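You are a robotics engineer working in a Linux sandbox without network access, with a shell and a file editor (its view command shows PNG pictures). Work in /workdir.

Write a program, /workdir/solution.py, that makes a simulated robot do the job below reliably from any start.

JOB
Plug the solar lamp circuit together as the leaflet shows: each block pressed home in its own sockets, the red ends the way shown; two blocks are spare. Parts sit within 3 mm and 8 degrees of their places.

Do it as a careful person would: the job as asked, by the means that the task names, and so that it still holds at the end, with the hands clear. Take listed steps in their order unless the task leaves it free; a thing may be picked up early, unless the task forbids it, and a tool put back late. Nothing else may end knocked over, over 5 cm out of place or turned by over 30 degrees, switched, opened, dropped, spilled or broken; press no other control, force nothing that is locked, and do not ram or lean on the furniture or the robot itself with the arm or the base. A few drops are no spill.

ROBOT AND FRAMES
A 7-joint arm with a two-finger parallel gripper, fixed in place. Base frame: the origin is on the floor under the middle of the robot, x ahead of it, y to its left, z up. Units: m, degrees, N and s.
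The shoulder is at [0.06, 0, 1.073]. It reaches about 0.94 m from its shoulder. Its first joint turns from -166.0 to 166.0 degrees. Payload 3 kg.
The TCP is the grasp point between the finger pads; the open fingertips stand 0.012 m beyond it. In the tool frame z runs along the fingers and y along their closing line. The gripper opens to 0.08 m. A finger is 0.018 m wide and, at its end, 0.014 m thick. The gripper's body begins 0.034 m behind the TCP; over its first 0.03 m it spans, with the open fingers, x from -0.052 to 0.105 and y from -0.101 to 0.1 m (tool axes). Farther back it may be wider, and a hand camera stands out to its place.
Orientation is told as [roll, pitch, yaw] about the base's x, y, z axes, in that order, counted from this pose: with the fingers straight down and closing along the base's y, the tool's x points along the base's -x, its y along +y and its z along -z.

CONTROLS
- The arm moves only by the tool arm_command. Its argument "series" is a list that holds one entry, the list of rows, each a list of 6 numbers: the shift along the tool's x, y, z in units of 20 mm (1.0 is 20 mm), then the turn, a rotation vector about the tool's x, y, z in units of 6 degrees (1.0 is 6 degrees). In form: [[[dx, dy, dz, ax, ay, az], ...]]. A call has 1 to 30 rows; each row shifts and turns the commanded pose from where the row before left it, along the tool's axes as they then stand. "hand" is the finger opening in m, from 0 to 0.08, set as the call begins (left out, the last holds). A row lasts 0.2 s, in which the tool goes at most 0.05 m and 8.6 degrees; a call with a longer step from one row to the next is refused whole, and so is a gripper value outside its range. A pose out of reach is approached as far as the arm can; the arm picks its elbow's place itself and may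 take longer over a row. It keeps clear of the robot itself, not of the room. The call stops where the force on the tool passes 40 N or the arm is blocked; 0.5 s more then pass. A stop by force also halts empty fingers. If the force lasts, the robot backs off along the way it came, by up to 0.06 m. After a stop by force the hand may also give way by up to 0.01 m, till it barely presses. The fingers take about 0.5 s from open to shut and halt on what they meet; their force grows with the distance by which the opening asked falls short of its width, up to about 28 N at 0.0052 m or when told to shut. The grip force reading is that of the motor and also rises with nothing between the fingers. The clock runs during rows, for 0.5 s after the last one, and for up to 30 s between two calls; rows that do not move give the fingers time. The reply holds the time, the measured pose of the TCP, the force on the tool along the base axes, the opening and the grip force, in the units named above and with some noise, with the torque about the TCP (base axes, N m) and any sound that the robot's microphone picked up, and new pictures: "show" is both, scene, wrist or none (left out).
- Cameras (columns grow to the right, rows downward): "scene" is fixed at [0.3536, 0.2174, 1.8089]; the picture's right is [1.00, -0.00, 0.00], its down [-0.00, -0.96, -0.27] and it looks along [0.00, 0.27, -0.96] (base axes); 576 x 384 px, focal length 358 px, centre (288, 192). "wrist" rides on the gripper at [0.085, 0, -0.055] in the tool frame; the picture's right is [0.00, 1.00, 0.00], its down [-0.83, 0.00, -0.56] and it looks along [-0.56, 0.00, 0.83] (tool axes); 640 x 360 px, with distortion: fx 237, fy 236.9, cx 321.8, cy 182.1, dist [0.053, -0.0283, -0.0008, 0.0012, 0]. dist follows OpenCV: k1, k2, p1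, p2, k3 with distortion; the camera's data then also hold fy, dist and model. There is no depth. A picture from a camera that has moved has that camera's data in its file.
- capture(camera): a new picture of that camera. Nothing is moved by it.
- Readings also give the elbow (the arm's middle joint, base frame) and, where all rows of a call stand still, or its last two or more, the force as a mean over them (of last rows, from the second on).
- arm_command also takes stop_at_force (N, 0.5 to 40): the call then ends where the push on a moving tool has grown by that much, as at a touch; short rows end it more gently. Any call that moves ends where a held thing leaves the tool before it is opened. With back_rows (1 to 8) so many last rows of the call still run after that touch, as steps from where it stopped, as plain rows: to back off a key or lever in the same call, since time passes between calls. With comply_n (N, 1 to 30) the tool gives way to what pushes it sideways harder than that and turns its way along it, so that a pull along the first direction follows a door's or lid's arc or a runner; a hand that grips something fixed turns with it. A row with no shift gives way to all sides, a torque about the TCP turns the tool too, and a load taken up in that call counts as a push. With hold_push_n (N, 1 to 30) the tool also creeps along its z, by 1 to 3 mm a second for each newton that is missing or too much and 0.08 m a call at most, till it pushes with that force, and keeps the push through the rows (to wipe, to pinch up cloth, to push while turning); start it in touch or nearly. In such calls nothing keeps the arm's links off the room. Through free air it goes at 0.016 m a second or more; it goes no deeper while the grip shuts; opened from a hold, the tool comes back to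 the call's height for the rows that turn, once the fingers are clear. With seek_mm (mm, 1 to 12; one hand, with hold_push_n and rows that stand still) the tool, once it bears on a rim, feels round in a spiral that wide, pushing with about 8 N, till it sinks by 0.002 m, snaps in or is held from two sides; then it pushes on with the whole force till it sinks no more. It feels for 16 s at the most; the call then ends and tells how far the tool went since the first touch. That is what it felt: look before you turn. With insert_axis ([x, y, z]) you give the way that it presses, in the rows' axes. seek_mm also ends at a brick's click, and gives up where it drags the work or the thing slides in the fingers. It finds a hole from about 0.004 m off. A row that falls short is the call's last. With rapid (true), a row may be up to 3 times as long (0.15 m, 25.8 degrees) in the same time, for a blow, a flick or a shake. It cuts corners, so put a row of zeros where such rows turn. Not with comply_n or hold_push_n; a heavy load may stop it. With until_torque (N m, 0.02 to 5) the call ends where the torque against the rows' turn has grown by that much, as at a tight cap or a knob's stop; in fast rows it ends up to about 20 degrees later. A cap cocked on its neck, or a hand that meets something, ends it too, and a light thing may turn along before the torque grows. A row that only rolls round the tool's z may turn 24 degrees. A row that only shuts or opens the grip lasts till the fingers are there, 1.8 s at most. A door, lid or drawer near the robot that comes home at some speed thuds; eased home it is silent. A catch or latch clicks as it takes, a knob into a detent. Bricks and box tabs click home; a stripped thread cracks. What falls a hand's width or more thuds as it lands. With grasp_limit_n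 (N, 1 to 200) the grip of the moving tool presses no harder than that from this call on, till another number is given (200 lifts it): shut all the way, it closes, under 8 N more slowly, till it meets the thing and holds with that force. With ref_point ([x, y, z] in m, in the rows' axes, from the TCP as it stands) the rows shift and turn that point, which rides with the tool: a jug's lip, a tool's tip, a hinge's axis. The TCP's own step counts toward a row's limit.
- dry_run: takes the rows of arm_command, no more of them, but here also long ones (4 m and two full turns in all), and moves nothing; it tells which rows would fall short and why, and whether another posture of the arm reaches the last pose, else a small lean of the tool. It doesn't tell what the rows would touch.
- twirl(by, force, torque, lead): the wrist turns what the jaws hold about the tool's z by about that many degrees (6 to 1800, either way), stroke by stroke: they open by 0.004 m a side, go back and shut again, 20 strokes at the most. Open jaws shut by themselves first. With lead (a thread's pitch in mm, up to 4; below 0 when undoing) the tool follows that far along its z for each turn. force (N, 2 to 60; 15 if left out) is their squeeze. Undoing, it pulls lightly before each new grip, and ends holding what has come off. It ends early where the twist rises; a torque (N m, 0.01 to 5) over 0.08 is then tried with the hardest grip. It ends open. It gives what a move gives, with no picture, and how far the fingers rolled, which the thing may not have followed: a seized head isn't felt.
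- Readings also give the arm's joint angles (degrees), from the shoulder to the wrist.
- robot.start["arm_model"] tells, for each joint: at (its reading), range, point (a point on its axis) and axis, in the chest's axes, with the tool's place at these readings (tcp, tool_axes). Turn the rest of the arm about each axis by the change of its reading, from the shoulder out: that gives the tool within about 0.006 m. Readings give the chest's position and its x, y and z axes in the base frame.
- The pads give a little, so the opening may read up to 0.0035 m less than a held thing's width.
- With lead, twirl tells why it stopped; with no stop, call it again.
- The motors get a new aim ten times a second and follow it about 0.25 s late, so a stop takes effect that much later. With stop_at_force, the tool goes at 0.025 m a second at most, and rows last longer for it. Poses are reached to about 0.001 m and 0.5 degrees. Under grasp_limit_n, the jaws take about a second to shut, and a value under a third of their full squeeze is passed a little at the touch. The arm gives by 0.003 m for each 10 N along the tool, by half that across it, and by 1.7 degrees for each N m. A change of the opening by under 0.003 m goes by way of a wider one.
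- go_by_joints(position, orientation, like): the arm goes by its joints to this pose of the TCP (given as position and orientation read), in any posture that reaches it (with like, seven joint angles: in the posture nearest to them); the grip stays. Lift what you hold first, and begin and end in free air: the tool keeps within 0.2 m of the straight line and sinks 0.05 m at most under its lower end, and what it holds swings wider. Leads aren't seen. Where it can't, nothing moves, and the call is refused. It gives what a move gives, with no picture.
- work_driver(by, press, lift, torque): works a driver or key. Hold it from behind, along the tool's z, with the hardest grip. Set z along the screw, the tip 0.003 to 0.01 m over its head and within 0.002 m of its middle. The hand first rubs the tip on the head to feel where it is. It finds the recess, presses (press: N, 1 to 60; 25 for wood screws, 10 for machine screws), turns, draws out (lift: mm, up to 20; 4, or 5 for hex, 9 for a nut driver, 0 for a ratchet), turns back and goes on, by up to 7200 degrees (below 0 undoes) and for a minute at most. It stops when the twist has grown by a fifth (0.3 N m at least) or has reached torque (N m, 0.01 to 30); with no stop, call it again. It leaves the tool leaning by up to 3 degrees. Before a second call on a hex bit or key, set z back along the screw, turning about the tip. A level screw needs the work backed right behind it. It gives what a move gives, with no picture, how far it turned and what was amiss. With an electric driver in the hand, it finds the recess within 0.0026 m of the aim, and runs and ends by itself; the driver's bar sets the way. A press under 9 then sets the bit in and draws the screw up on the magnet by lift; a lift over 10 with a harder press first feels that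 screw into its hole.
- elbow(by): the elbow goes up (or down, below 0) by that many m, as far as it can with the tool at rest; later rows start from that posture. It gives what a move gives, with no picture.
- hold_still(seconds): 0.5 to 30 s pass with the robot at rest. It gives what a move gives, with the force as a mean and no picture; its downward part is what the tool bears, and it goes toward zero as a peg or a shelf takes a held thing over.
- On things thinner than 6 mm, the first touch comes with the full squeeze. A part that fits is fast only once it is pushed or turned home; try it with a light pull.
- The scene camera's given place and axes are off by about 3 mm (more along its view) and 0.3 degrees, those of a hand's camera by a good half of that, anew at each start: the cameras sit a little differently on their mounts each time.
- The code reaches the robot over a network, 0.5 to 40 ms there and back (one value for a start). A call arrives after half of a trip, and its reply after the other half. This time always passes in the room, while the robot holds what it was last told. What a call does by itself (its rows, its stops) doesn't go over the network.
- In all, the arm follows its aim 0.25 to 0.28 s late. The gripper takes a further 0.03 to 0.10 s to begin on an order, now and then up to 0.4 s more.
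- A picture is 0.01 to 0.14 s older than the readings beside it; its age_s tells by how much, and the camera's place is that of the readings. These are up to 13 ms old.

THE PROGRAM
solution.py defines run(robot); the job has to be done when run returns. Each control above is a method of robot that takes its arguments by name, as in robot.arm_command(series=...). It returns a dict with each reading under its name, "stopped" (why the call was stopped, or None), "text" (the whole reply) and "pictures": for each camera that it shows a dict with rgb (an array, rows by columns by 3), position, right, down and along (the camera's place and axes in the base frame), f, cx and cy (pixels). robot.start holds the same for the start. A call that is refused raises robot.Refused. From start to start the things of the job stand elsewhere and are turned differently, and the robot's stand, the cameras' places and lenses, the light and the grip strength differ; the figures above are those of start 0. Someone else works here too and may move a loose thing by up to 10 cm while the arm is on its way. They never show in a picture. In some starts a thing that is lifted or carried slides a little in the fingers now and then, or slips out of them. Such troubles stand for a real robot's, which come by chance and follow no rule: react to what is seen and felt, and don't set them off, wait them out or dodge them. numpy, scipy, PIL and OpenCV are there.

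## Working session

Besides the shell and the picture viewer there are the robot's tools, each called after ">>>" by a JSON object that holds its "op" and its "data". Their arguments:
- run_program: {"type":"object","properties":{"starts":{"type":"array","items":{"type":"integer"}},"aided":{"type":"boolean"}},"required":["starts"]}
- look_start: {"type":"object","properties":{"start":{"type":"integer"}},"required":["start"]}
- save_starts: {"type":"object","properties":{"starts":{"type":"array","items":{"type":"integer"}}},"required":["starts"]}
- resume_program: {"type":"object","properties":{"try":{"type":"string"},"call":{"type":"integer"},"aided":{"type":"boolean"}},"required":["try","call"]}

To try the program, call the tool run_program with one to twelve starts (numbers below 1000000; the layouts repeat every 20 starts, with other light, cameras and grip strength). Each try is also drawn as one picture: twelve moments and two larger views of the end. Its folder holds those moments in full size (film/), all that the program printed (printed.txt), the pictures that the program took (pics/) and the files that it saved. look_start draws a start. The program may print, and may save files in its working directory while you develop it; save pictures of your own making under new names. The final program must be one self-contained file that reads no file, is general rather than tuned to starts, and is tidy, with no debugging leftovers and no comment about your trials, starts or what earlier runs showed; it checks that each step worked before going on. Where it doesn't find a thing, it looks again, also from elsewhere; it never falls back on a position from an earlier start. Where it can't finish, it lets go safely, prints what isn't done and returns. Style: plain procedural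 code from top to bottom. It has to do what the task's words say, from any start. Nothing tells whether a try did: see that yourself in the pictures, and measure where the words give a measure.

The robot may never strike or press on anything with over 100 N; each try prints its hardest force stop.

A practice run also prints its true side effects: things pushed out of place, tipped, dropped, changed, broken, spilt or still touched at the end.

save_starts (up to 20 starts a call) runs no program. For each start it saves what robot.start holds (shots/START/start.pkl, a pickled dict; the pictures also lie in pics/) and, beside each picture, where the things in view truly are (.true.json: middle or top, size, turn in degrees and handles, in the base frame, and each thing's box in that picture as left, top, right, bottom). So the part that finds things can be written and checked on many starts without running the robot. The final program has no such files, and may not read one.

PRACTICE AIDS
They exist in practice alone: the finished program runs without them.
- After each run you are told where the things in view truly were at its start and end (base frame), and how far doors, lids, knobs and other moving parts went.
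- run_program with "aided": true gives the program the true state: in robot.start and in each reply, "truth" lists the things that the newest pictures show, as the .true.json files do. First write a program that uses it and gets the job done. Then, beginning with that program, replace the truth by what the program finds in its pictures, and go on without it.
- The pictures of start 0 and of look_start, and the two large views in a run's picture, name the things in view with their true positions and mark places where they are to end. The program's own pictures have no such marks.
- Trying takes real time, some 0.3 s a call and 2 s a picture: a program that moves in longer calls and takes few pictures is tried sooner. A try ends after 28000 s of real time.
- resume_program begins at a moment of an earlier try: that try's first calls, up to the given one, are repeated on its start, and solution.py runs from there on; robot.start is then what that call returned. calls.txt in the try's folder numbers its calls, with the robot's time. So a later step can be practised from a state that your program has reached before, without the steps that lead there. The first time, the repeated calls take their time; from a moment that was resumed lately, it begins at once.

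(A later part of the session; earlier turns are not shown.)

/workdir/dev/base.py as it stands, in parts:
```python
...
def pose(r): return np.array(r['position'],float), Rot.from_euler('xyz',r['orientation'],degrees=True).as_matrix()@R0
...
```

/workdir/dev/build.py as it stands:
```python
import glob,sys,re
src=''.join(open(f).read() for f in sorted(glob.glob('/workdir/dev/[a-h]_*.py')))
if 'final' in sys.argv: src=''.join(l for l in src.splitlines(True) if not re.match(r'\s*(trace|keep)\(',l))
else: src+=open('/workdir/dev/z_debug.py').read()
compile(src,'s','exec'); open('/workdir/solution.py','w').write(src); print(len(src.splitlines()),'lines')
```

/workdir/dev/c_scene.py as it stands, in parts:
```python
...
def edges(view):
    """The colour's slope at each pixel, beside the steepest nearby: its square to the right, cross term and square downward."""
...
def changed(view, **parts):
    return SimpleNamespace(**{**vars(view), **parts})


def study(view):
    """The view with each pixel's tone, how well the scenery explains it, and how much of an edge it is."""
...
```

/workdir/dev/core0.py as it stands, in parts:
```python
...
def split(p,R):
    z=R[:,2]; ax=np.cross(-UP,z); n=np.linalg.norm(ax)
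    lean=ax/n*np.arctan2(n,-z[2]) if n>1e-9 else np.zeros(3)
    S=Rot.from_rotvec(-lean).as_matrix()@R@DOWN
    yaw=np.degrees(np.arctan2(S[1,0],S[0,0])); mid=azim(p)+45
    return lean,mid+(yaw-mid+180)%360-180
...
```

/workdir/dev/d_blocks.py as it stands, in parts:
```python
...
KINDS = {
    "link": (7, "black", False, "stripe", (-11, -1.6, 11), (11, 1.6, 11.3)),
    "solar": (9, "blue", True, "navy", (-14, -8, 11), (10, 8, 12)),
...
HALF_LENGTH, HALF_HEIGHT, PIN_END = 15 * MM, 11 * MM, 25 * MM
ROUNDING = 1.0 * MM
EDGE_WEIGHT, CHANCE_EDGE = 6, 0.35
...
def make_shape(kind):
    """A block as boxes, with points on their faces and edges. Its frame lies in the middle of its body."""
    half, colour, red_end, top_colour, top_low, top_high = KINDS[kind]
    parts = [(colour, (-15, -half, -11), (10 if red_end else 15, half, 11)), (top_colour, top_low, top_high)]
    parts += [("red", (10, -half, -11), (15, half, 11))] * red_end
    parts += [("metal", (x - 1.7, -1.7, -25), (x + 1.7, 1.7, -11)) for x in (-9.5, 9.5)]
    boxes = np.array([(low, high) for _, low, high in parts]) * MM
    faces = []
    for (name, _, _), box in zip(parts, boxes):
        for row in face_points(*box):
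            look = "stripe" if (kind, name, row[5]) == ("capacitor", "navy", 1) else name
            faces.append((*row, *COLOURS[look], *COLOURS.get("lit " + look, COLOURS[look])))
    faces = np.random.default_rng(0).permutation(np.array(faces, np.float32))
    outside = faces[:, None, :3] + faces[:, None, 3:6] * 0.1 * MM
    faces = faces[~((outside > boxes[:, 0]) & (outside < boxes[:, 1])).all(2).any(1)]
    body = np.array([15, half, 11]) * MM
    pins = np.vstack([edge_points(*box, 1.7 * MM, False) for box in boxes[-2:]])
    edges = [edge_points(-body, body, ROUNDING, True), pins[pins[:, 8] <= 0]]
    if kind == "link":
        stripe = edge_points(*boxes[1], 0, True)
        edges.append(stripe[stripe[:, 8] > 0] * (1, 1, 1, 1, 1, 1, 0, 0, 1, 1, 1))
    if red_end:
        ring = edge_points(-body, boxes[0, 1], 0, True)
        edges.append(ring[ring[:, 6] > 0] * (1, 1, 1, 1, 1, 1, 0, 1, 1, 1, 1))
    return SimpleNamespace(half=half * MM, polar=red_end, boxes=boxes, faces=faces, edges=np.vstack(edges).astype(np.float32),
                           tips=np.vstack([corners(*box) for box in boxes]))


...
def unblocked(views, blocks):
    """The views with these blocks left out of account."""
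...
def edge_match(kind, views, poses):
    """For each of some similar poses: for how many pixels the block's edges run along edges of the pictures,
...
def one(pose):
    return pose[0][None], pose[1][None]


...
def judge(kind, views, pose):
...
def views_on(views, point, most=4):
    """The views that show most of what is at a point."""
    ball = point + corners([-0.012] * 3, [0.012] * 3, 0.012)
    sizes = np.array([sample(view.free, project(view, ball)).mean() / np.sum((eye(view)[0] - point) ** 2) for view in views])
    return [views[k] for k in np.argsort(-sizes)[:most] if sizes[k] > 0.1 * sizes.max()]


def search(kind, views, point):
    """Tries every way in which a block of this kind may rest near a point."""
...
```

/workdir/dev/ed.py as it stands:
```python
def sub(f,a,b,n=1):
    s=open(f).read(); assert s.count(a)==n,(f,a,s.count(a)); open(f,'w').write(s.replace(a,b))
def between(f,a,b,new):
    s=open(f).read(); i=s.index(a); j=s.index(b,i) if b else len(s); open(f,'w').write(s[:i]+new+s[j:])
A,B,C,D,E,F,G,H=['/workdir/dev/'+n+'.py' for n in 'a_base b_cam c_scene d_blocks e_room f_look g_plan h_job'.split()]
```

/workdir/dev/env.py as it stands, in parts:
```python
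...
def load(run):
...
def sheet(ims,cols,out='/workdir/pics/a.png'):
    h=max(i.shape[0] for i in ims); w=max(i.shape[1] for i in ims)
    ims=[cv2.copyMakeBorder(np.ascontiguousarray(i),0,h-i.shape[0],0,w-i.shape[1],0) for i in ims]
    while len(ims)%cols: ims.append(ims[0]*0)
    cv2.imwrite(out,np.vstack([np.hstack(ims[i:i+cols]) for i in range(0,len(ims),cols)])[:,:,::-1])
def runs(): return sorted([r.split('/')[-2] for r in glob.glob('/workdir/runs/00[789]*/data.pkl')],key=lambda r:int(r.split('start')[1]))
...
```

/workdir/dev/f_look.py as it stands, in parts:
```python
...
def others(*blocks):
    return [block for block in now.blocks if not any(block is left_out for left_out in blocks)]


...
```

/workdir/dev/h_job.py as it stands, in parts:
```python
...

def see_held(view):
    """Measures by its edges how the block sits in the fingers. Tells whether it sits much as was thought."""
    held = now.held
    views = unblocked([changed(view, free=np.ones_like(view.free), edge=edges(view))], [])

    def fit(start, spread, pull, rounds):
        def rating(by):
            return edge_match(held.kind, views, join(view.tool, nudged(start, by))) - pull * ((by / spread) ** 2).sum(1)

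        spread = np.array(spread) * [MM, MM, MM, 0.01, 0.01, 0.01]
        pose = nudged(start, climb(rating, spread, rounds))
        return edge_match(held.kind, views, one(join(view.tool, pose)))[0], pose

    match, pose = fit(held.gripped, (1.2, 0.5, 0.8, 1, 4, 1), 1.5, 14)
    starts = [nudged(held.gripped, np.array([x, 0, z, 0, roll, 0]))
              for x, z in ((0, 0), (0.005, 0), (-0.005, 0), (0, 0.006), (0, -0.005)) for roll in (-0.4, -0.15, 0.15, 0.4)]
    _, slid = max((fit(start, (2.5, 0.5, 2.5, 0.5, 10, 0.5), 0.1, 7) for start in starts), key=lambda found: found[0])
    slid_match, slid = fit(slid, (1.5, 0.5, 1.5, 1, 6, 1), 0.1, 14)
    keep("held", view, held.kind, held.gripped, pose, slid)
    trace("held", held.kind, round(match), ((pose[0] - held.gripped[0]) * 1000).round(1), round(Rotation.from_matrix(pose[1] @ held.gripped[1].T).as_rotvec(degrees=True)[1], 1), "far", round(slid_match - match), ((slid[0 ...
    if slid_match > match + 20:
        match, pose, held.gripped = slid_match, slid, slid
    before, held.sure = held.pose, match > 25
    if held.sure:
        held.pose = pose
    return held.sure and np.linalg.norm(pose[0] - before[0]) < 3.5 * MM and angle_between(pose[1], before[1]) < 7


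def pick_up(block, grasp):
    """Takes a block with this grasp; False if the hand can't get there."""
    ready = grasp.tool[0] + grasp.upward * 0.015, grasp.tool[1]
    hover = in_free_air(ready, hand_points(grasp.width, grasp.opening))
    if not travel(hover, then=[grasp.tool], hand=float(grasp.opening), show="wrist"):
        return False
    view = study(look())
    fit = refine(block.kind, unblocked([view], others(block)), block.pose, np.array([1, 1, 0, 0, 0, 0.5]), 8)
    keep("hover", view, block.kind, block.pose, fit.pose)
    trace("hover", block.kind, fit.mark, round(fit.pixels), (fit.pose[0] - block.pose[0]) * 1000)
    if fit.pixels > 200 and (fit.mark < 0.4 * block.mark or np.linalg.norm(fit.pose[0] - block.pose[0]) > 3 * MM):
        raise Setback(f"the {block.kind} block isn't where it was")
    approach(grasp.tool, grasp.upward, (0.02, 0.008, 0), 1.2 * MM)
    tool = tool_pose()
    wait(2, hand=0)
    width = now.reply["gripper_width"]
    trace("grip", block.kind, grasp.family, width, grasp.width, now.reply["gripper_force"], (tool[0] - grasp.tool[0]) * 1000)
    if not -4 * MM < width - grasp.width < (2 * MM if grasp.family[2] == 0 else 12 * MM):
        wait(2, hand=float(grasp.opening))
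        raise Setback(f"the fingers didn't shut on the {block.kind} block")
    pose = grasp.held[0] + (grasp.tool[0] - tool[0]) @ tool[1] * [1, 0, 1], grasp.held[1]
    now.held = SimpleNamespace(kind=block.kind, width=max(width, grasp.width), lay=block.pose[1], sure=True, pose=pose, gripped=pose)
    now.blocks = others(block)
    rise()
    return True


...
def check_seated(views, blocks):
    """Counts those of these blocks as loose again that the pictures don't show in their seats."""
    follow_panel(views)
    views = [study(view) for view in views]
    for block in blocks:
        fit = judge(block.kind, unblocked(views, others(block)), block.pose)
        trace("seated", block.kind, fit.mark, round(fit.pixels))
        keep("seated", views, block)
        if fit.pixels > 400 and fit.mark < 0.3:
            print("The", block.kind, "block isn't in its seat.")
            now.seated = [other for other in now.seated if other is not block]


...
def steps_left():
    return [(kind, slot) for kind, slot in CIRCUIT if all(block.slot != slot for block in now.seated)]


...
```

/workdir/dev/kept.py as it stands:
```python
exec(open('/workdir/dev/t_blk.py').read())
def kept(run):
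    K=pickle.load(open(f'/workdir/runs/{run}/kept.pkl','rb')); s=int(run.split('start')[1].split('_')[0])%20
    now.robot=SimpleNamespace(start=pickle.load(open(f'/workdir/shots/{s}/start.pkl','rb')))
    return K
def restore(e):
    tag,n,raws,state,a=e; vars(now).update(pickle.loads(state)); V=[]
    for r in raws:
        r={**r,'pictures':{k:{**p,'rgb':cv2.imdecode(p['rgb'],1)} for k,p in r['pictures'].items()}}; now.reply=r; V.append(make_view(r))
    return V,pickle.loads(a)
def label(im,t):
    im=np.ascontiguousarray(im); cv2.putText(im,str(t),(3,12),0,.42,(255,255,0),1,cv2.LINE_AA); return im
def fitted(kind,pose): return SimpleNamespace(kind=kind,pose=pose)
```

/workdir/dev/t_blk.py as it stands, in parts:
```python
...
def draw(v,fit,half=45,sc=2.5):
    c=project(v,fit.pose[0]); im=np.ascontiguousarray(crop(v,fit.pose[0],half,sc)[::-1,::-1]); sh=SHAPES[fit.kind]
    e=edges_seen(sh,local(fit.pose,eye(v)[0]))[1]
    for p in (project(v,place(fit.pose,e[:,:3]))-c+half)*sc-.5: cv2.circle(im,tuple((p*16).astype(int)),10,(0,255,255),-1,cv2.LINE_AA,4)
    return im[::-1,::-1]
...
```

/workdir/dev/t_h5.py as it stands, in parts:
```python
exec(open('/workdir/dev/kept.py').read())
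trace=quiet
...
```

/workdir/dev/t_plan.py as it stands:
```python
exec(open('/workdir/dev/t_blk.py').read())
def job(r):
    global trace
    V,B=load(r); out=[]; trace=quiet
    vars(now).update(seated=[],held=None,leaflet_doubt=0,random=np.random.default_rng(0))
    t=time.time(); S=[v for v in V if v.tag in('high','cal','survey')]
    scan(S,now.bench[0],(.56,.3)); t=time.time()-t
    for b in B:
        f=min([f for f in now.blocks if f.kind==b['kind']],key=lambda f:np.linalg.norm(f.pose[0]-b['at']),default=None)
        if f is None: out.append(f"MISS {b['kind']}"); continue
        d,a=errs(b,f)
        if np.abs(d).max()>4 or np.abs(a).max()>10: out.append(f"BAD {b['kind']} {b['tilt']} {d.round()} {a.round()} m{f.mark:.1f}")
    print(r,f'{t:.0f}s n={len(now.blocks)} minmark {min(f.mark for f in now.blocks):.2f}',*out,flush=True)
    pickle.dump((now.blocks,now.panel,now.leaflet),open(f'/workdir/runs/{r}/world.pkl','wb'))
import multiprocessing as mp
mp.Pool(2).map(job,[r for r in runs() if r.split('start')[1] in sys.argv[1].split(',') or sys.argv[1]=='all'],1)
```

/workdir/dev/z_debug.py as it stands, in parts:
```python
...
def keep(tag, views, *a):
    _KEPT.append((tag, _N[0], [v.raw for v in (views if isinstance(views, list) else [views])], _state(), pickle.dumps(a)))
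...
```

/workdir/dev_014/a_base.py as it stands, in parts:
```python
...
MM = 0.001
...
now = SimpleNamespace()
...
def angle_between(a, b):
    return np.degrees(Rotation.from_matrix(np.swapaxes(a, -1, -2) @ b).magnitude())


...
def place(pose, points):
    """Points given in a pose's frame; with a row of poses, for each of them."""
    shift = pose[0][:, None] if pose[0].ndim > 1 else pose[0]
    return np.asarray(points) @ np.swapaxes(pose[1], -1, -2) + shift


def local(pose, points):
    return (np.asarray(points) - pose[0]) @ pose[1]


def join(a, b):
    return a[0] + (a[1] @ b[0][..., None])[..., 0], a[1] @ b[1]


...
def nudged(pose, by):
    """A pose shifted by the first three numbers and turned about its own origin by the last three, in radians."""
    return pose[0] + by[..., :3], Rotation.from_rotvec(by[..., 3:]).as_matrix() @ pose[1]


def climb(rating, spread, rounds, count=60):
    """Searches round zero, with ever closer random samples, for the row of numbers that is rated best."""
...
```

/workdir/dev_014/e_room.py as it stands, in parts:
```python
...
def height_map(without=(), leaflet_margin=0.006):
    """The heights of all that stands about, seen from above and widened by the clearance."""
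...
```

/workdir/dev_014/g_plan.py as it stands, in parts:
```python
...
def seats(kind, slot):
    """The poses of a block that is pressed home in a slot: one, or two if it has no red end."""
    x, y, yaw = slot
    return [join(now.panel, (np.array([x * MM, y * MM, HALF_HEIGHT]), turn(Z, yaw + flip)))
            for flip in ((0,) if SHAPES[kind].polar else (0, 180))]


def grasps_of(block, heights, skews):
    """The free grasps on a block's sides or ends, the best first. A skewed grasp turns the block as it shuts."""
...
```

View /workdir/pics/a.png

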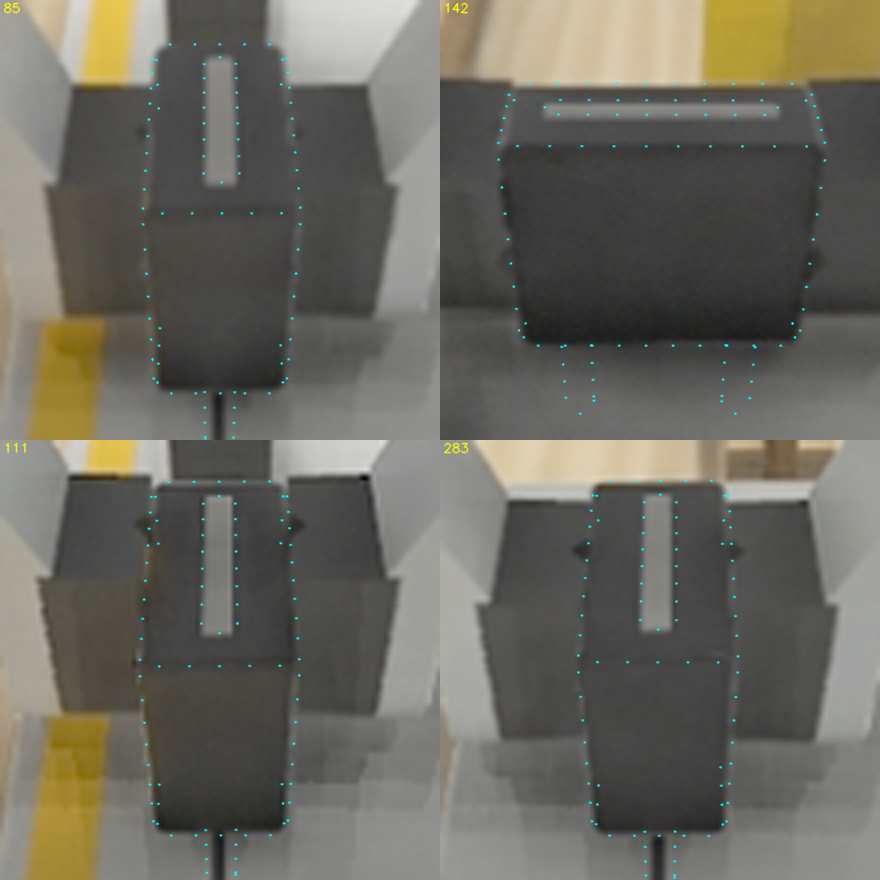

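```bash
cd /workdir; python3 - <<'E'
exec(open('dev/ed.py').read())
sub(D,"body = np.array([15, half, 11]) * MM","body = np.array([15, half, 11]) * MM - DARK_RIM * (kind == \"link\")")
sub(D,"ROUNDING = 1.0 * MM","# The radius of a block's edges, and the rim of a black block that looks light.\nROUNDING, DARK_RIM = 1.1 * MM, 0.3 * MM")
sub(D,"(-11, -1.6, 11), (11, 1.6, 11.3)","(-11, -1.5, 11), (11, 1.5, 11.3)")
between(H,'def see_held','def pick_up','''def see_held(view):
    """Checks by its edges that the block sits in the fingers as was thought, and measures it anew if it doesn't."""
    held = now.held
    views = unblocked([changed(view, free=np.ones_like(view.free), edge=edges(view))], [])

    def fit(shift, spread, pull, rounds):
        def rating(by):
            match = edge_match(held.kind, views, join(view.tool, nudged(held.pose, (shift + by) * scale)))
            return match - (((shift + by) / pull) ** 2).sum(1)

        best = climb(rating, np.array(spread), rounds)
        return rating(best[None])[0], shift + best

    scale, steady, loose = np.array([MM, MM, MM, 0.01, 0.01, 0.01]), (0.25, 0.3, 0.25, 0.6, 0.8, 0.6), (2, 0.3, 2, 0.6, 8, 0.6)
    match, shift = fit(np.zeros(6), (0.5, 0.3, 0.5, 1, 1.5, 1), steady, 10)
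    tries = [fit(np.array([x, 0, z, 0, roll, 0]), (2, 0.3, 2, 0.5, 8, 0.5), loose, 6)
             for x, z in ((0, 0), (4, 3), (-4, -3), (0, 6), (4, -3), (-4, 3)) for roll in (-20, 0, 20)]
    slid_match, slid = fit(max(tries, key=lambda found: found[0])[1], (1, 0.3, 1, 1, 4, 1), loose, 12)
    keep("held", view, held.kind, held.pose, nudged(held.pose, shift * scale), nudged(held.pose, slid * scale))
    trace("held", held.kind, round(match), shift.round(1), "far", round(slid_match - match), slid[[0, 2, 4]].round(1))
    now.debug = match, shift, slid_match - match, slid
    has_slid = slid_match > match + 15
    if has_slid:
        held.pose = nudged(held.pose, slid * scale)
    held.sure = max(match, slid_match) > 20
    return held.sure and not has_slid


''')
E
python3 dev/t_h5.py 017_start27,017_start23 1.1 | head -3
cat > dev/t_h6.py <<'E'
exec(open('/workdir/dev/t_h5.py').read())
def alldata():
  out=[]
  for run in ('010_start0','014_start7','014_start3','017_start27','017_start23'):
    last=None;k=0
    for e in kept(run):
      if e[0]=='hover': last=None
      if e[0]=='held':
        (v,),(kind,before,pose,far)=restore(e)
        if last is None: last=(before[0]*[1,0,1],before[1]);k=0
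        k+=1
        if k<=3 or e[1] in (388,515): out.append(SimpleNamespace(run=run,n=e[1],v=v,kind=kind,g=last,mount=now.mount.copy(),white=now.white.copy()))
  return out
def job(i):
    d=D[i]; now.mount,now.white=d.mount,d.white; rng=np.random.default_rng(i)
    now.held=SimpleNamespace(kind=d.kind,pose=d.g); see_held(d.v); a=now.debug
    by=np.array([rng.uniform(-4,4)*MM,0,rng.uniform(-5,2)*MM,0,rng.uniform(-.2,.2)*(i%2),0]); p=nudged(d.g,by)
    now.held=SimpleNamespace(kind=d.kind,pose=p); see_held(d.v); tip=lambda P:place(P,[[0,0,-.025]])[0]
    return a,now.debug,(tip(p)-tip(d.g))*1000,(tip(now.held.pose)-tip(d.g))*1000
D=alldata()
import multiprocessing as mp
R=mp.Pool(2).map(job,range(len(D)))
print(len(D),'match',np.percentile([r[0][0] for r in R],[0,5,50,100]).round(),'gain',np.percentile([r[0][2] for r in R],[50,90,97,100]).round())
for d,r in sorted(zip(D,R),key=lambda x:-x[1][0][2])[:8]: print(d.run,d.n,d.kind,round(r[0][0]),round(r[0][2]),r[0][3].round(1))
b=np.array([np.linalg.norm(r[2]) for r in R]); a=np.array([np.linalg.norm(r[3]) for r in R]); print('slide before',np.percentile(b,[50,90,100]).round(1),'after',np.percentile(a,[50,90,100]).round(1),(a>3).mean())
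for d,r in sorted(zip(D,R),key=lambda x:-np.linalg.norm(x[1][3]))[:8]: print(d.run,d.n,d.kind,round(r[1][0]),round(r[1][2]),r[2].round(1),r[3].round(1))
E
time python3 dev/t_h6.py
```

```text
r 1.1
  link 11 [-0.2 -0.   0.  -0.8 -0.6 -0.4  0.  83.4] [ 0.6  0.1  0.5  1.   0.8  0.4  0.5 15. ]
  wide 11 [-0.1  0.1 -0.1  1.   0.3  0.2 -0.1 84.5] [ 0.4  0.2  0.5  1.8  1.   0.6  0.8 16.7]
207 match [ 11.  55.  84. 145.] gain [ 9. 27. 43. 76.]
014_start3 325 link 20 76 [ 0.4  0.3 -3.2 -0.1 -3.3 -0.2]
017_start23 274 link 18 73 [ 0.1  0.2 -2.6  0.6 -0.6 -0.9]
017_start23 277 link 13 69 [-0.1  0.2 -2.4  0.7 -2.1 -0.7]
017_start23 279 link 11 67 [-0.2  0.2 -2.3  0.4 -2.  -0.6]
014_start3 323 link 18 67 [ 0.4  0.3 -3.2 -0.1 -3.4 -0.2]
014_start3 321 link 31 60 [ 0.3  0.4 -3.1  0.3 -3.6  0.4]
010_start0 208 link 89 43 [-0.7  0.2 -0.4 -0.6  8.5  0.6]
014_start7 140 link 122 43 [ 1.8  0.2 -1.6 -0.1 -4.7  0.1]
slide before [3.5 5.7 8.9] after [1.  2.7 8.9] 0.06763285024154589
014_start3 223 link 79 10 [ 7.6 -0.  -4.6] [ 7.6 -0.  -4.6]
017_start23 250 link 114 1 [ 3.3  0.  -4. ] [ 3.3  0.  -4. ]
010_start0 205 link -22 133 [4.6 0.  3.6] [1.7 0.3 4.4]
014_start3 321 link 58 25 [-2.4  0.  -0.1] [-4.   0.4 -2. ]
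014_start7 220 link 28 41 [-3.4  0.  -3.5] [ 2.7  0.2 -3.5]
010_start0 262 link 15 131 [-1.8  0.  -1.8] [-1.1 -0.1  3.8]
010_start0 265 link 109 37 [3.4 0.  1. ] [-1.1 -0.2  3.8]
010_start0 149 link 54 56 [ 3.  0. -4.] [ 3.2  0.1 -1.5]
real	1m5.617s
user	1m34.364s
sys	0m12.692s
```

```bash
cd /workdir; python3 - <<'E'
exec(open('dev/ed.py').read())
between(H,'def see_held','def pick_up','''def see_held(view):
    """Measures by its edges how the block sits in the fingers. Tells whether it sits much as was thought.
    The grasp tells more than a single picture does, so it takes a clear gain to believe that the block has slid."""
    held = now.held
    views = unblocked([changed(view, free=np.ones_like(view.free), edge=edges(view))], [])
    units = np.array([MM, MM, MM, 0.01, 0.01, 0.01])
    steady, sliding = (0.25, 0.3, 0.25, 0.6, 0.8, 0.6), (2, 0.3, 2, 0.6, 8, 0.6)

    def fit(start, spread, give, rounds):
        def rating(by):
            poses = join(view.tool, nudged(held.gripped, (start + by) * units))
            return edge_match(held.kind, views, poses) - (((start + by) / give) ** 2).sum(1)

        best = climb(rating, np.array(spread), rounds)
        return rating(best[None])[0], start + best

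    match, shift = fit(np.zeros(6), (0.5, 0.3, 0.5, 1, 1.5, 1), steady, 10)
    tries = [fit(np.array([x, 0, z, 0, roll, 0]), (2, 0.3, 2, 0.5, 8, 0.5), sliding, 6)
             for x, z in ((0, 0), (4, 3), (-4, -3), (0, 7), (4, -3), (-4, 3)) for roll in (-20, 0, 20)]
    slid_match, slid = fit(max(tries, key=lambda found: found[0])[1], (1, 0.3, 1, 1, 4, 1), sliding, 12)
    keep("held", view, held.kind, held.gripped, nudged(held.gripped, shift * units), nudged(held.gripped, slid * units))
    trace("held", held.kind, round(match), shift[[0, 2, 4]].round(1), "far", round(slid_match - match), slid[[0, 2, 4]].round(1))
    before, held.sure = held.pose, max(match, slid_match) > 25
    if held.sure and slid_match > match + 25:
        held.pose = held.gripped = nudged(held.gripped, slid * units)
    elif held.sure:
        held.pose = nudged(held.gripped, shift * units)
    return held.sure and np.linalg.norm(held.pose[0] - before[0]) < 3.5 * MM and angle_between(held.pose[1], before[1]) < 7


''')
E
cat > dev/t_seat.py <<'E'
exec(open('/workdir/dev/kept.py').read())
trace=quiet
P={};N={}
for run in sys.argv[1].split(','):
  last=None
  for e in kept(run):
    if e[0]=='seated':
        if e[1]!=last: V,_=restore(e); V=[study(v) for v in V]; last=e[1]
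        else: vars(now).update(pickle.loads(e[3]))
        b=pickle.loads(e[4])[0]; b=min(now.blocks,key=lambda o:np.linalg.norm(o.pose[0]-b.pose[0]))
        def m(kind,pose,W):
            f=judge(kind,W,pose); return (round(f.mark,1),round(edge_match(kind,W,one(pose))[0]/np.sqrt(f.pixels+1),1),round(f.pixels))
        P.setdefault(b.kind,[]).append(m(b.kind,b.pose,unblocked(V,others(b))))
        W=unblocked(V,now.blocks)
        if len(V)==1:
          for kind,slot in steps_left():
            r=m(kind,seats(kind,slot)[0],W)
            if r[2]>600: N.setdefault(kind,[]).append(r)
for k in P: print(k,'present',np.min(P[k],0),np.median(P[k],0),'absent',np.max(N.get(k,[[0,0,0]]),0),np.median(N.get(k,[[0,0,0]]),0))
print(P['lamp'])
E
python3 dev/t_seat.py 017_start27,017_start23,014_start3
```

```text
link present [   0.6    2.2 1735. ] [   1.45    2.65 2709.5 ] absent [  -3.7   -0.5 6902. ] [  -4.6   -1.3 3136. ]
diode present [   1.8    1.2 2280. ] [   2.55    1.8  3873.5 ] absent [  -4.7   -0.8 5556. ] [  -4.8   -1.2 1938. ]
solar present [   1.8    1.  2184. ] [   2.15    1.65 3385.  ] absent [  -4.7   -0.9 6129. ] [  -4.9    -1.15 2314.5 ]
fuse present [   2.     0.9 2211. ] [   2.25    1.45 3423.  ] absent [  -4.1   -0.7 7004. ] [  -4.8   -1.1 4047.5]
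capacitor present [   2.     0.7 2346. ] [   2.15    1.3  3799.  ] absent [  -3.9   -0.8 7362. ] [  -4.55   -1.2  3385.5 ]
lamp present [  -0.1    0.8 1833. ] [   0.7    1.3 2496. ] absent [  -3.6   -0.7 7031. ] [  -3.95   -1.   4311.5 ]
resistor present [   2.3    1.2 2233. ] [   2.5    1.4 5944. ] absent [  -4.5   -0.6 7088. ] [  -4.9   -1.1 3482. ]
[(0.7, np.float64(0.8), 2429), (0.2, np.float64(2.0), 5952), (0.8, np.float64(1.0), 2496), (0.2, np.float64(1.3), 8048), (-0.1, np.float64(1.6), 1833), (0.7, np.float64(0.9), 2479), (0.7, np.float64(2.2), 10358)]
```

```bash
cd /workdir; python3 - <<'E'
exec(open('dev/ed.py').read())
sub(H,"fit.mark < 0.3:\n            print(\"The\", block.kind","fit.mark < -1.5:\n            print(\"The\", block.kind")
E
python3 dev/build.py; cat > dev/sm.sh <<'E'
#!/bin/bash
# short summary of runs
for r in "$@"; do echo "== $r"; grep -h "SETBACK\|CRASH\|HEARD\|END\|no route" /workdir/runs/$r/log.txt | cut -c1-100 | head -${N:-14}
grep -h "short\|deliver" /workdir/runs/$r/log.txt | uniq | python3 -c "
import sys,re
o=''
for l in sys.stdin:
    w=l.split()
    if w[2]=='deliver': o+=' '+w[3][:4]+('S' if w[4]=='True' else 'R' if re.search(r' 1\.? *\] [\d.]+\$',l) else 'L')+'%.0f'%float(w[-1])
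    else: o+=':%.0f'%float(re.findall(r'\[([^\]]*)\]',l)[1].split()[2])
print(o)"; done
E
chmod +x dev/sm.sh; dev/sm.sh 017_start23; (python3 dev/t_plan.py all > /tmp/plan.txt 2>&1 &)
```

```text
1648 lines
== 017_start23
[487 993s] HEARD pop
[487 995s] SETBACK the lift was stopped
[569 1150s] HEARD pop
[594 1192s] END cpu 204 left 0
 linkS1:0 linkS1:0 linkS1:0 linkS2:0 linkR42:10:-4 linkS1:1 linkL4:0 linkR61:7:-6 linkS1:-0 diodS1:13:1 solaS2:16:2 fuseS1:1 capaS0:15:1 lampS1:15:1 resiS1:15:1 lampL1:-0 lampS70:1 lampS1:15:1
```

>>> {"op": "run_program", "data": {"starts": [27,28,29,31]}}

```text
start 27: the program ran to its end; ended at 744 s after 385 calls; force stops 0; side effects: none; picture: runs/018_start27/film.png
truly, at the start (base frame, m): solar block middle [0.4, 0.72, 0.778], turned 145.0 degrees; diode block middle [0.301, 0.411, 0.78], turned 98.0 degrees; capacitor block middle [0.202, 0.549, 0.782], turned 96.0 degrees; fuse block middle [0.504, 0.438, 0.78], turned 116.0 degrees; resistor block middle [0.243, 0.694, 0.78], turned 92.0 degrees; lamp block middle [0.444, 0.277, 0.783], turned 74.0 degrees; link block middle [0.293, 0.478, 0.777], turned 34.0 degrees; link block middle [0.408, 0.336, 0.777], turned 10.0 degrees; link block middle [0.253, 0.816, 0.777], turned 94.0 degrees; link block middle [0.233, 0.484, 0.777], turned -91.0 degrees; link block middle [0.116, 0.625, 0.777], turned 144.0 degrees; link block middle [0.54, 0.247, 0.777], turned 145.0 degrees; socket panel middle [0.368, 0.58, 0.77], turned -45.0 degrees; circuit work board middle [0.35, 0.562, 0.762], turned -45.0 degrees; spare resistor block middle [0.554, 0.28, 0.782], turned -45.0 degrees; circuit leaflet middle [0.527, 0.777, 0.883], turned -45.0 degrees
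truly, at the end (base frame, m): solar block middle [0.325, 0.664, 0.786], turned 45.0 degrees; diode block middle [0.367, 0.663, 0.788], turned 135.0 degrees; capacitor block middle [0.367, 0.621, 0.791], turned 44.0 degrees; fuse block middle [0.41, 0.621, 0.788], turned 135.0 degrees; resistor block middle [0.451, 0.536, 0.788], turned 44.0 degrees; lamp block middle [0.409, 0.493, 0.791], turned 44.0 degrees; link block middle [0.366, 0.494, 0.785], turned -46.0 degrees; link block middle [0.324, 0.536, 0.785], turned 135.0 degrees; link block middle [0.452, 0.578, 0.785], turned 134.0 degrees; link block middle [0.282, 0.579, 0.785], turned -46.0 degrees; link block middle [0.324, 0.579, 0.785], turned -136.0 degrees; link block middle [0.282, 0.622, 0.785], turned -136.0 degrees; circuit work board middle [0.35, 0.562, 0.762], turned -45.0 degrees; socket panel middle [0.367, 0.579, 0.77], turned -45.0 degrees; spare resistor block middle [0.554, 0.28, 0.782], turned -45.0 degrees; spare lamp block middle [0.192, 0.812, 0.785], turned -45.0 degrees
All twelve blocks are plugged in.

start 28: the program ran to its end; ended at 828 s after 415 calls; force stops 0; side effects: none; picture: runs/018_start28/film.png
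truly, at the start (base frame, m): solar block middle [0.435, 0.637, 0.769], turned -93.0 degrees; diode block middle [0.504, -0.159, 0.78], turned -25.0 degrees; capacitor block middle [0.492, 0.362, 0.782], turned 67.0 degrees; fuse block middle [0.656, 0.041, 0.771], turned -76.0 degrees; resistor block middle [0.5, 0.509, 0.78], turned 25.0 degrees; lamp block middle [0.398, -0.091, 0.783], turned -36.0 degrees; link block middle [0.576, 0.541, 0.777], turned 163.0 degrees; link block middle [0.735, -0.09, 0.757], turned 42.0 degrees; link block middle [0.658, 0.362, 0.768], turned -21.0 degrees; link block middle [0.363, 0.204, 0.777], turned -31.0 degrees; link block middle [0.38, 0.35, 0.777], turned -130.0 degrees; link block middle [0.533, -0.118, 0.777], turned -22.0 degrees; socket panel middle [0.52, 0.2, 0.77], turned -90.0 degrees; circuit work board middle [0.495, 0.2, 0.762], turned -90.0 degrees; spare lamp block middle [0.56, 0.489, 0.785], turned -90.0 degrees
truly, at the end (base frame, m): solar block middle [0.549, 0.29, 0.786], turned 0.0 degrees; diode block middle [0.579, 0.26, 0.788], turned 90.0 degrees; capacitor block middle [0.549, 0.23, 0.791], turned 0.0 degrees; fuse block middle [0.579, 0.2, 0.788], turned -90.0 degrees; resistor block middle [0.549, 0.11, 0.788], turned 0.0 degrees; lamp block middle [0.489, 0.11, 0.791], turned 0.0 degrees; link block middle [0.489, 0.23, 0.785], turned 180.0 degrees; link block middle [0.579, 0.14, 0.785], turned 90.0 degrees; link block middle [0.489, 0.29, 0.785], turned 0.0 degrees; link block middle [0.459, 0.14, 0.785], turned 89.0 degrees; link block middle [0.459, 0.2, 0.785], turned -90.0 degrees; link block middle [0.459, 0.26, 0.785], turned 90.0 degrees; socket panel middle [0.519, 0.2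, 0.77], turned -90.0 degrees; circuit work board middle [0.495, 0.2, 0.762], turned -90.0 degrees; spare lamp block middle [0.56, 0.489, 0.785], turned -90.0 degrees; circuit leaflet middle [0.82, 0.139, 0.883], turned -81.0 degrees
All twelve blocks are plugged in.

start 29: the program ran to its end; ended at 1050 s after 525 calls; force stops 0; side effects: none; picture: runs/018_start29/film.png
truly, at the start (base frame, m): solar block middle [-0.001, 0.767, 0.769], turned 40.0 degrees; diode block middle [0.555, 0.463, 0.781], turned -136.0 degrees; capacitor block middle [0.215, 0.834, 0.782], turned 129.0 degrees; fuse block middle [0.238, 0.511, 0.78], turned -108.0 degrees; resistor block middle [0.151, 0.605, 0.78], turned -77.0 degrees; lamp block middle [0.534, 0.528, 0.783], turned -144.0 degrees; link block middle [0.495, 0.742, 0.768], turned 130.0 degrees; link block middle [0.427, 0.307, 0.777], turned 27.0 degrees; link block middle [0.194, 0.694, 0.777], turned 67.0 degrees; link block middle [0.487, 0.361, 0.779], turned -129.0 degrees; link block middle [0.275, 0.781, 0.777], turned -40.0 degrees; link block middle [0.373, 0.352, 0.777], turned 122.0 degrees; circuit work board middle [0.35, 0.562, 0.762], turned -45.0 degrees; spare lamp block middle [0.192, 0.812, 0.785], turned -45.0 degrees; socket panel middle [0.368, 0.58, 0.77], turned -45.0 degrees
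truly, at the end (base frame, m): solar block middle [0.325, 0.665, 0.786], turned 44.0 degrees; diode block middle [0.367, 0.665, 0.788], turned 135.0 degrees; capacitor block middle [0.367, 0.622, 0.791], turned 45.0 degrees; fuse block middle [0.409, 0.622, 0.788], turned 135.0 degrees; resistor block middle [0.452, 0.537, 0.788], turned -135.0 degrees; lamp block middle [0.409, 0.495, 0.791], turned 45.0 degrees; link block middle [0.452, 0.58, 0.785], turned -45.0 degrees; link block middle [0.282, 0.58, 0.785], turned 135.0 degrees; link block middle [0.282, 0.622, 0.785], turned 45.0 degrees; link block middle [0.367, 0.495, 0.785], turned -45.0 degrees; link block middle [0.325, 0.58, 0.785], turned -135.0 degrees; link block middle [0.325, 0.537, 0.785], turned 135.0 degrees; circuit work board middle [0.35, 0.562, 0.762], turned -45.0 degrees; socket panel middle [0.367, 0.58, 0.77], turned -45.0 degrees; spare resistor block middle [0.554, 0.28, 0.782], turned -45.0 degrees; spare lamp block middle [0.192, 0.812, 0.785], turned -45.0 degrees
Setback: the arm was stopped on its way
The link block has slipped out.
All twelve blocks are plugged in.

start 31: the program ran to its end; ended at 1144 s after 582 calls; force stops 0; side effects: none; picture: runs/018_start31/film.png
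truly, at the start (base frame, m): solar block middle [0.483, 0.641, 0.769], turned 129.0 degrees; diode block middle [0.483, 0.35, 0.78], turned 151.0 degrees; capacitor block middle [0.353, 0.31, 0.782], turned -117.0 degrees; fuse block middle [0.402, -0.015, 0.78], turned -114.0 degrees; resistor block middle [0.395, 0.467, 0.78], turned 173.0 degrees; lamp block middle [0.37, 0.054, 0.783], turned 135.0 degrees; link block middle [0.627, 0.155, 0.777], turned 83.0 degrees; link block middle [0.42, 0.033, 0.777], turned 102.0 degrees; link block middle [0.447, 0.6, 0.768], turned -149.0 degrees; link block middle [0.601, -0.05, 0.766], turned 48.0 degrees; link block middle [0.66, 0.362, 0.768], turned 162.0 degrees; link block middle [0.582, -0.131, 0.777], turned -147.0 degrees; socket panel middle [0.52, 0.2, 0.77], turned -90.0 degrees; circuit work board middle [0.495, 0.2, 0.762], turned -90.0 degrees; spare lamp block middle [0.56, 0.489, 0.785], turned -90.0 degrees; circuit leaflet middle [0.792, 0.091, 0.883], turned -95.0 degrees
truly, at the end (base frame, m): solar block middle [0.549, 0.29, 0.786], turned 0.0 degrees; diode block middle [0.579, 0.26, 0.788], turned 90.0 degrees; capacitor block middle [0.549, 0.23, 0.791], turned 0.0 degrees; fuse block middle [0.579, 0.2, 0.788], turned 89.0 degrees; resistor block middle [0.549, 0.11, 0.788], turned 0.0 degrees; lamp block middle [0.489, 0.11, 0.791], turned 0.0 degrees; link block middle [0.459, 0.2, 0.785], turned -90.0 degrees; link block middle [0.459, 0.14, 0.785], turned -90.0 degrees; link block middle [0.489, 0.23, 0.785], turned 180.0 degrees; link block middle [0.579, 0.14, 0.785], turned -90.0 degrees; link block middle [0.489, 0.29, 0.785], turned -1.0 degrees; link block middle [0.459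, 0.26, 0.785], turned -90.0 degrees; socket panel middle [0.519, 0.2, 0.77], turned -90.0 degrees; circuit work board middle [0.495, 0.2, 0.762], turned -90.0 degrees; circuit leaflet middle [0.792, 0.091, 0.883], turned -95.0 degrees; spare resistor block middle [0.44, -0.144, 0.782], turned -90.0 degrees
Setback: the fingers didn't shut on the link block
Setback: the link block isn't where it was
All twelve blocks are plugged in.
```

```bash
cd /workdir; cat /tmp/plan.txt | cut -c1-170; dev/sm.sh 018_start27 018_start28 018_start29 018_start31; ls runs/018_start31; head -c 300 runs/018_start31/printed.txt; du -sh runs; df -h /workdir | tail -1
```

```text
009_start0 33s n=14 minmark 1.92
008_start1 33s n=14 minmark 1.38
008_start2 58s n=14 minmark 1.48
008_start3 71s n=14 minmark 1.54
008_start4 63s n=14 minmark 1.39 BAD lamp 0 [-0.  0.  1.] [176.  -1.  -3.] m1.4
007_start5 116s n=14 minmark 1.54
007_start6 68s n=14 minmark 1.07
009_start7 47s n=14 minmark 1.68
009_start8 34s n=14 minmark 1.68
008_start9 42s n=14 minmark 0.60
009_start10 35s n=14 minmark 0.89
008_start11 38s n=14 minmark 1.49
009_start12 38s n=14 minmark 0.82
009_start13 40s n=14 minmark 1.71
009_start14 34s n=14 minmark 1.31
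009_start15 32s n=13 minmark 1.40 BAD link 180 [  14. -122.    9.] [-180.    0.    0.] m2.2
009_start16 39s n=14 minmark 1.69
009_start17 35s n=14 minmark 1.13 BAD lamp 90 [-2. -2.  2.] [13.  0.  0.] m2.6
009_start18 31s n=14 minmark 0.98 BAD link 0 [-2.  5. -3.] [22. 11.  3.] m1.0
009_start19 30s n=14 minmark 0.36 BAD link 0 [ 4.  1. 15.] [-8. 24. -0.] m1.7 BAD link 0 [-1.  4. -2.] [16.  7.  2.] m1.8
== 018_start27
[385 744s] END cpu 138 left 0
 linkS1:0 linkS1:0 linkS0:0 linkS5:12:1 linkS1:0 linkS20:15:1 diodS0:0 solaS13:1 fuseS5:0 capaS1:1 lampS0:12:0 resiS0:0
== 018_start28
[415 828s] END cpu 143 left 0
 linkS4:0 linkS0:0 linkS10:0 linkS1:-0 linkS2:1 linkR65:2 linkS15:0 diodS0:-0 solaS0:11:-1 fuseS10:-0 capaS1:13:1 lampS10:0 resiS1:0
== 018_start29
[245 505s] SETBACK the arm was stopped on its way
[525 1050s] END cpu 156 left 0
 linkS1:0 linkS1:-0 linkS0:13:1 linkS1:0 linkS15:0 linkL37:4 linkL0:-0 linkL35 linkL5:-0 linkR55:10:-3 linkS1:0 diodS4:-0 solaS1:0 fuseS0:0 capaS24:-0 lampS0:0 resiS1:13:1
== 018_start31
[194 401s] SETBACK the fingers didn't shut on the link block
[203 417s] SETBACK the link block isn't where it was
[582 1144s] END cpu 177 left 0
 linkS0:-0 linkS5:-0 linkS15:12:0 linkS0:0 linkS1:0 linkL16:-0 linkL25:1 linkR60:9:-5 linkS17:0 diodS0:0 solaL0:-0 solaL55:-0 solaR65:2 solaS0:-0 fuseS14:0 capaS0:12:0 lampS9:0 resiS0:0
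calls.txt
film
film.png
kept.pkl
log.txt
pics
printed.txt
solution.py
Setback: the fingers didn't shut on the link block
Setback: the link block isn't where it was
All twelve blocks are plugged in.
2.1G	runs
/dev/vda        252G  3.8G   78G   5% /
```

View /workdir/runs/018_start31/film.png

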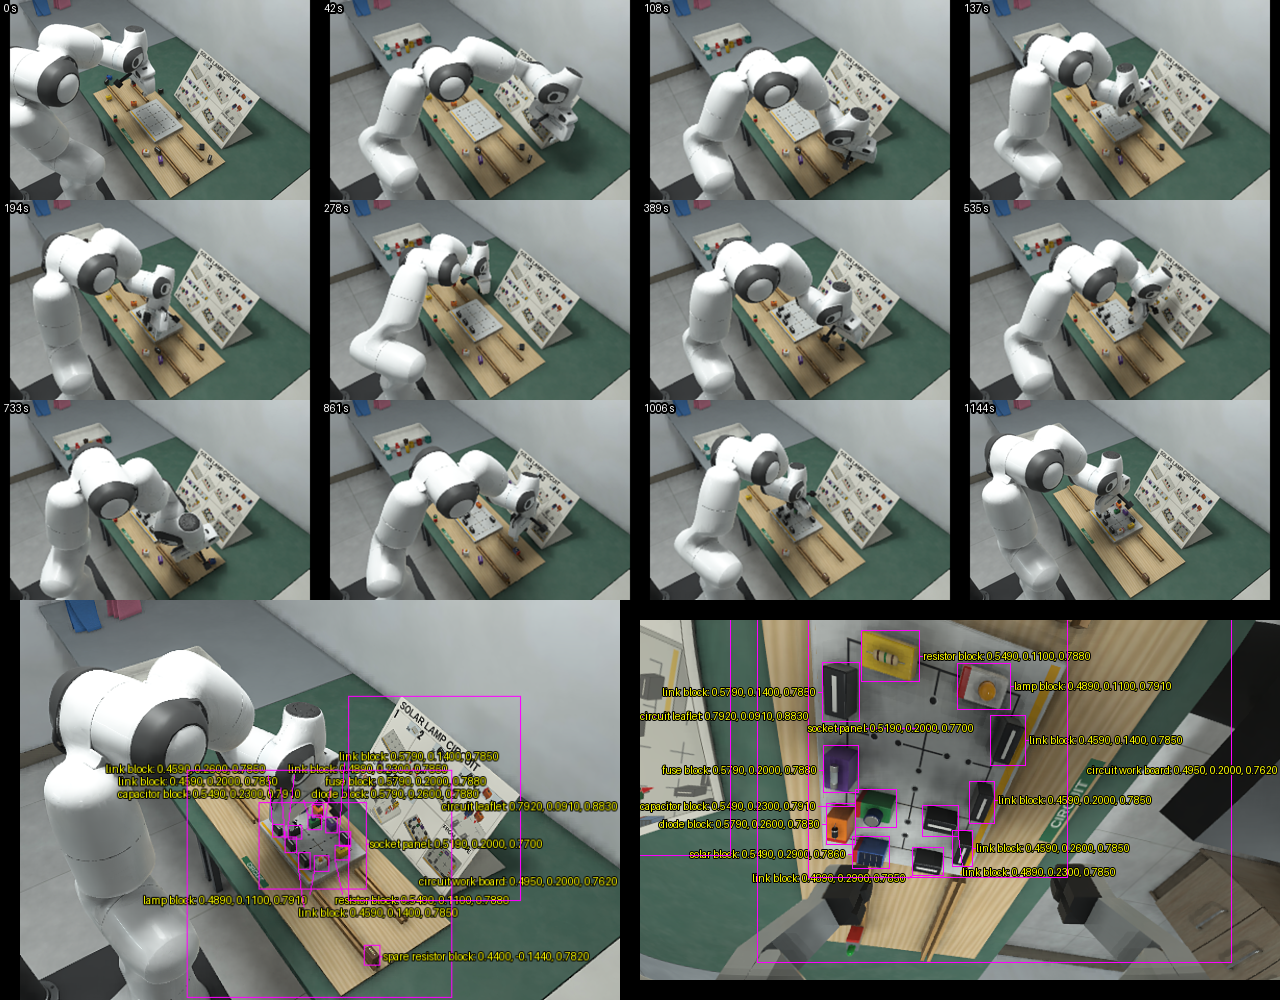

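```bash
cd /workdir; cat > dev/t_none.py <<'E'
exec(open('/workdir/dev/t_blk.py').read())
CASES=[(1,'diode'),(2,'link'),(4,'diode'),(5,'diode'),(6,'fuse'),(10,'resistor'),(12,'link'),(13,'resistor')]
ims=[]
for s,kind in CASES:
    r=[r for r in runs() if r.endswith(f'start{s}')][0]; V,B=load(r)
    vars(now).update(seated=[],held=None,leaflet_doubt=0,random=np.random.default_rng(0))
    now.blocks,now.panel,now.leaflet=pickle.load(open(f'/workdir/runs/{r}/world.pkl','rb'))
    for b in loose(kind):
        if b.pose[1][2,2]>.9: continue
        H=height_map([b]); G=[len(grasps_of(b,H,sk)) for sk in ((0,),(-12,12),(-24,24))]
        e=ease; ease=lambda h,p:np.full(len(p[0]),30.); G2=[grasps_of(b,H,sk) for sk in ((0,),(-12,12),(-24,24))]; ease=e
        print(s,kind,local(now.bench,b.pose[0]).round(3),'up',b.pose[1][2].round(2),'r',np.linalg.norm((b.pose[0]-now.shoulder)[:2]).round(3),'reach',G,'clear',[len(g) for g in G2],'leaf',local(now.leaflet,b.pose[0]).round(3))
        if G[0]+G[1]==0:
            W=views_on([v for v in V if v.on_hand],b.pose[0],2); ims+=[label(draw(v,b,75,2),s) for v in W]
sheet(ims,4)
E
python3 dev/t_none.py
```

```text
1 diode [ 0.141  0.14  -0.017] up [-0.29  0.96  0.07] r 0.769 reach [0, 0, 0] clear [0, 0, 0] leaf [ 0.009 -0.052  0.014]Traceback (most recent call last):
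  File "/workdir/dev/t_none.py", line 14, in <module>
    W=views_on([v for v in V if v.on_hand],b.pose[0],2); ims+=[label(draw(v,b,75,2),s) for v in W]
                                                               ^^^^^
NameError: name 'label' is not defined
```

```bash
cd /workdir; sed -i "1s/t_blk/kept/" dev/t_none.py; python3 dev/t_none.py && echo ok
```

```text
1 diode [ 0.141  0.14  -0.017] up [-0.29  0.96  0.07] r 0.769 reach [0, 0, 0] clear [0, 0, 0] leaf [ 0.009 -0.052  0.014]
2 link [-0.155  0.146 -0.024] up [ 0.  1. -0.] r 0.829 reach [0, 0, 0] clear [0, 0, 0] leaf [-0.211 -0.094  0.007]
2 link [ 0.418 -0.152 -0.024] up [-0.  1. -0.] r 0.549 reach [428, 846, 848] clear [428, 872, 908] leaf [ 0.405 -0.288  0.007]
4 diode [ 0.217  0.013 -0.013] up [-0. -1. -0.] r 0.541 reach [0, 0, 0] clear [0, 0, 0] leaf [ 0.133 -0.197  0.018]
5 diode [-0.107  0.14  -0.016] up [ 1. -0.  0.] r 0.713 reach [0, 0, 0] clear [0, 0, 0] leaf [-0.205 -0.014  0.015]
6 fuse [-0.078  0.146 -0.018] up [-0.01  0.9   0.43] r 0.709 reach [0, 0, 0] clear [0, 0, 0] leaf [ 0.044 -0.016  0.013]
10 resistor [-0.3    0.139 -0.017] up [0.31 0.95 0.  ] r 0.818 reach [0, 0, 0] clear [276, 356, 236] leaf [-0.29  -0.085  0.014]
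12 link [ 0.135 -0.051 -0.015] up [0. 1. 0.] r 0.577 reach [0, 0, 0] clear [0, 0, 0] leaf [ 0.074 -0.309  0.016]
12 link [ 0.329  0.2   -0.02 ] up [ 0. -0. -1.] r 0.849 reach [326, 654, 476] clear [3412, 6634, 6774] leaf [ 0.337 -0.129  0.011]
13 resistor [-0.141  0.179 -0.022] up [0. 1. 0.] r 0.849 reach [0, 0, 0] clear [0, 0, 0] leaf [-0.112 -0.017  0.009]
ok
```

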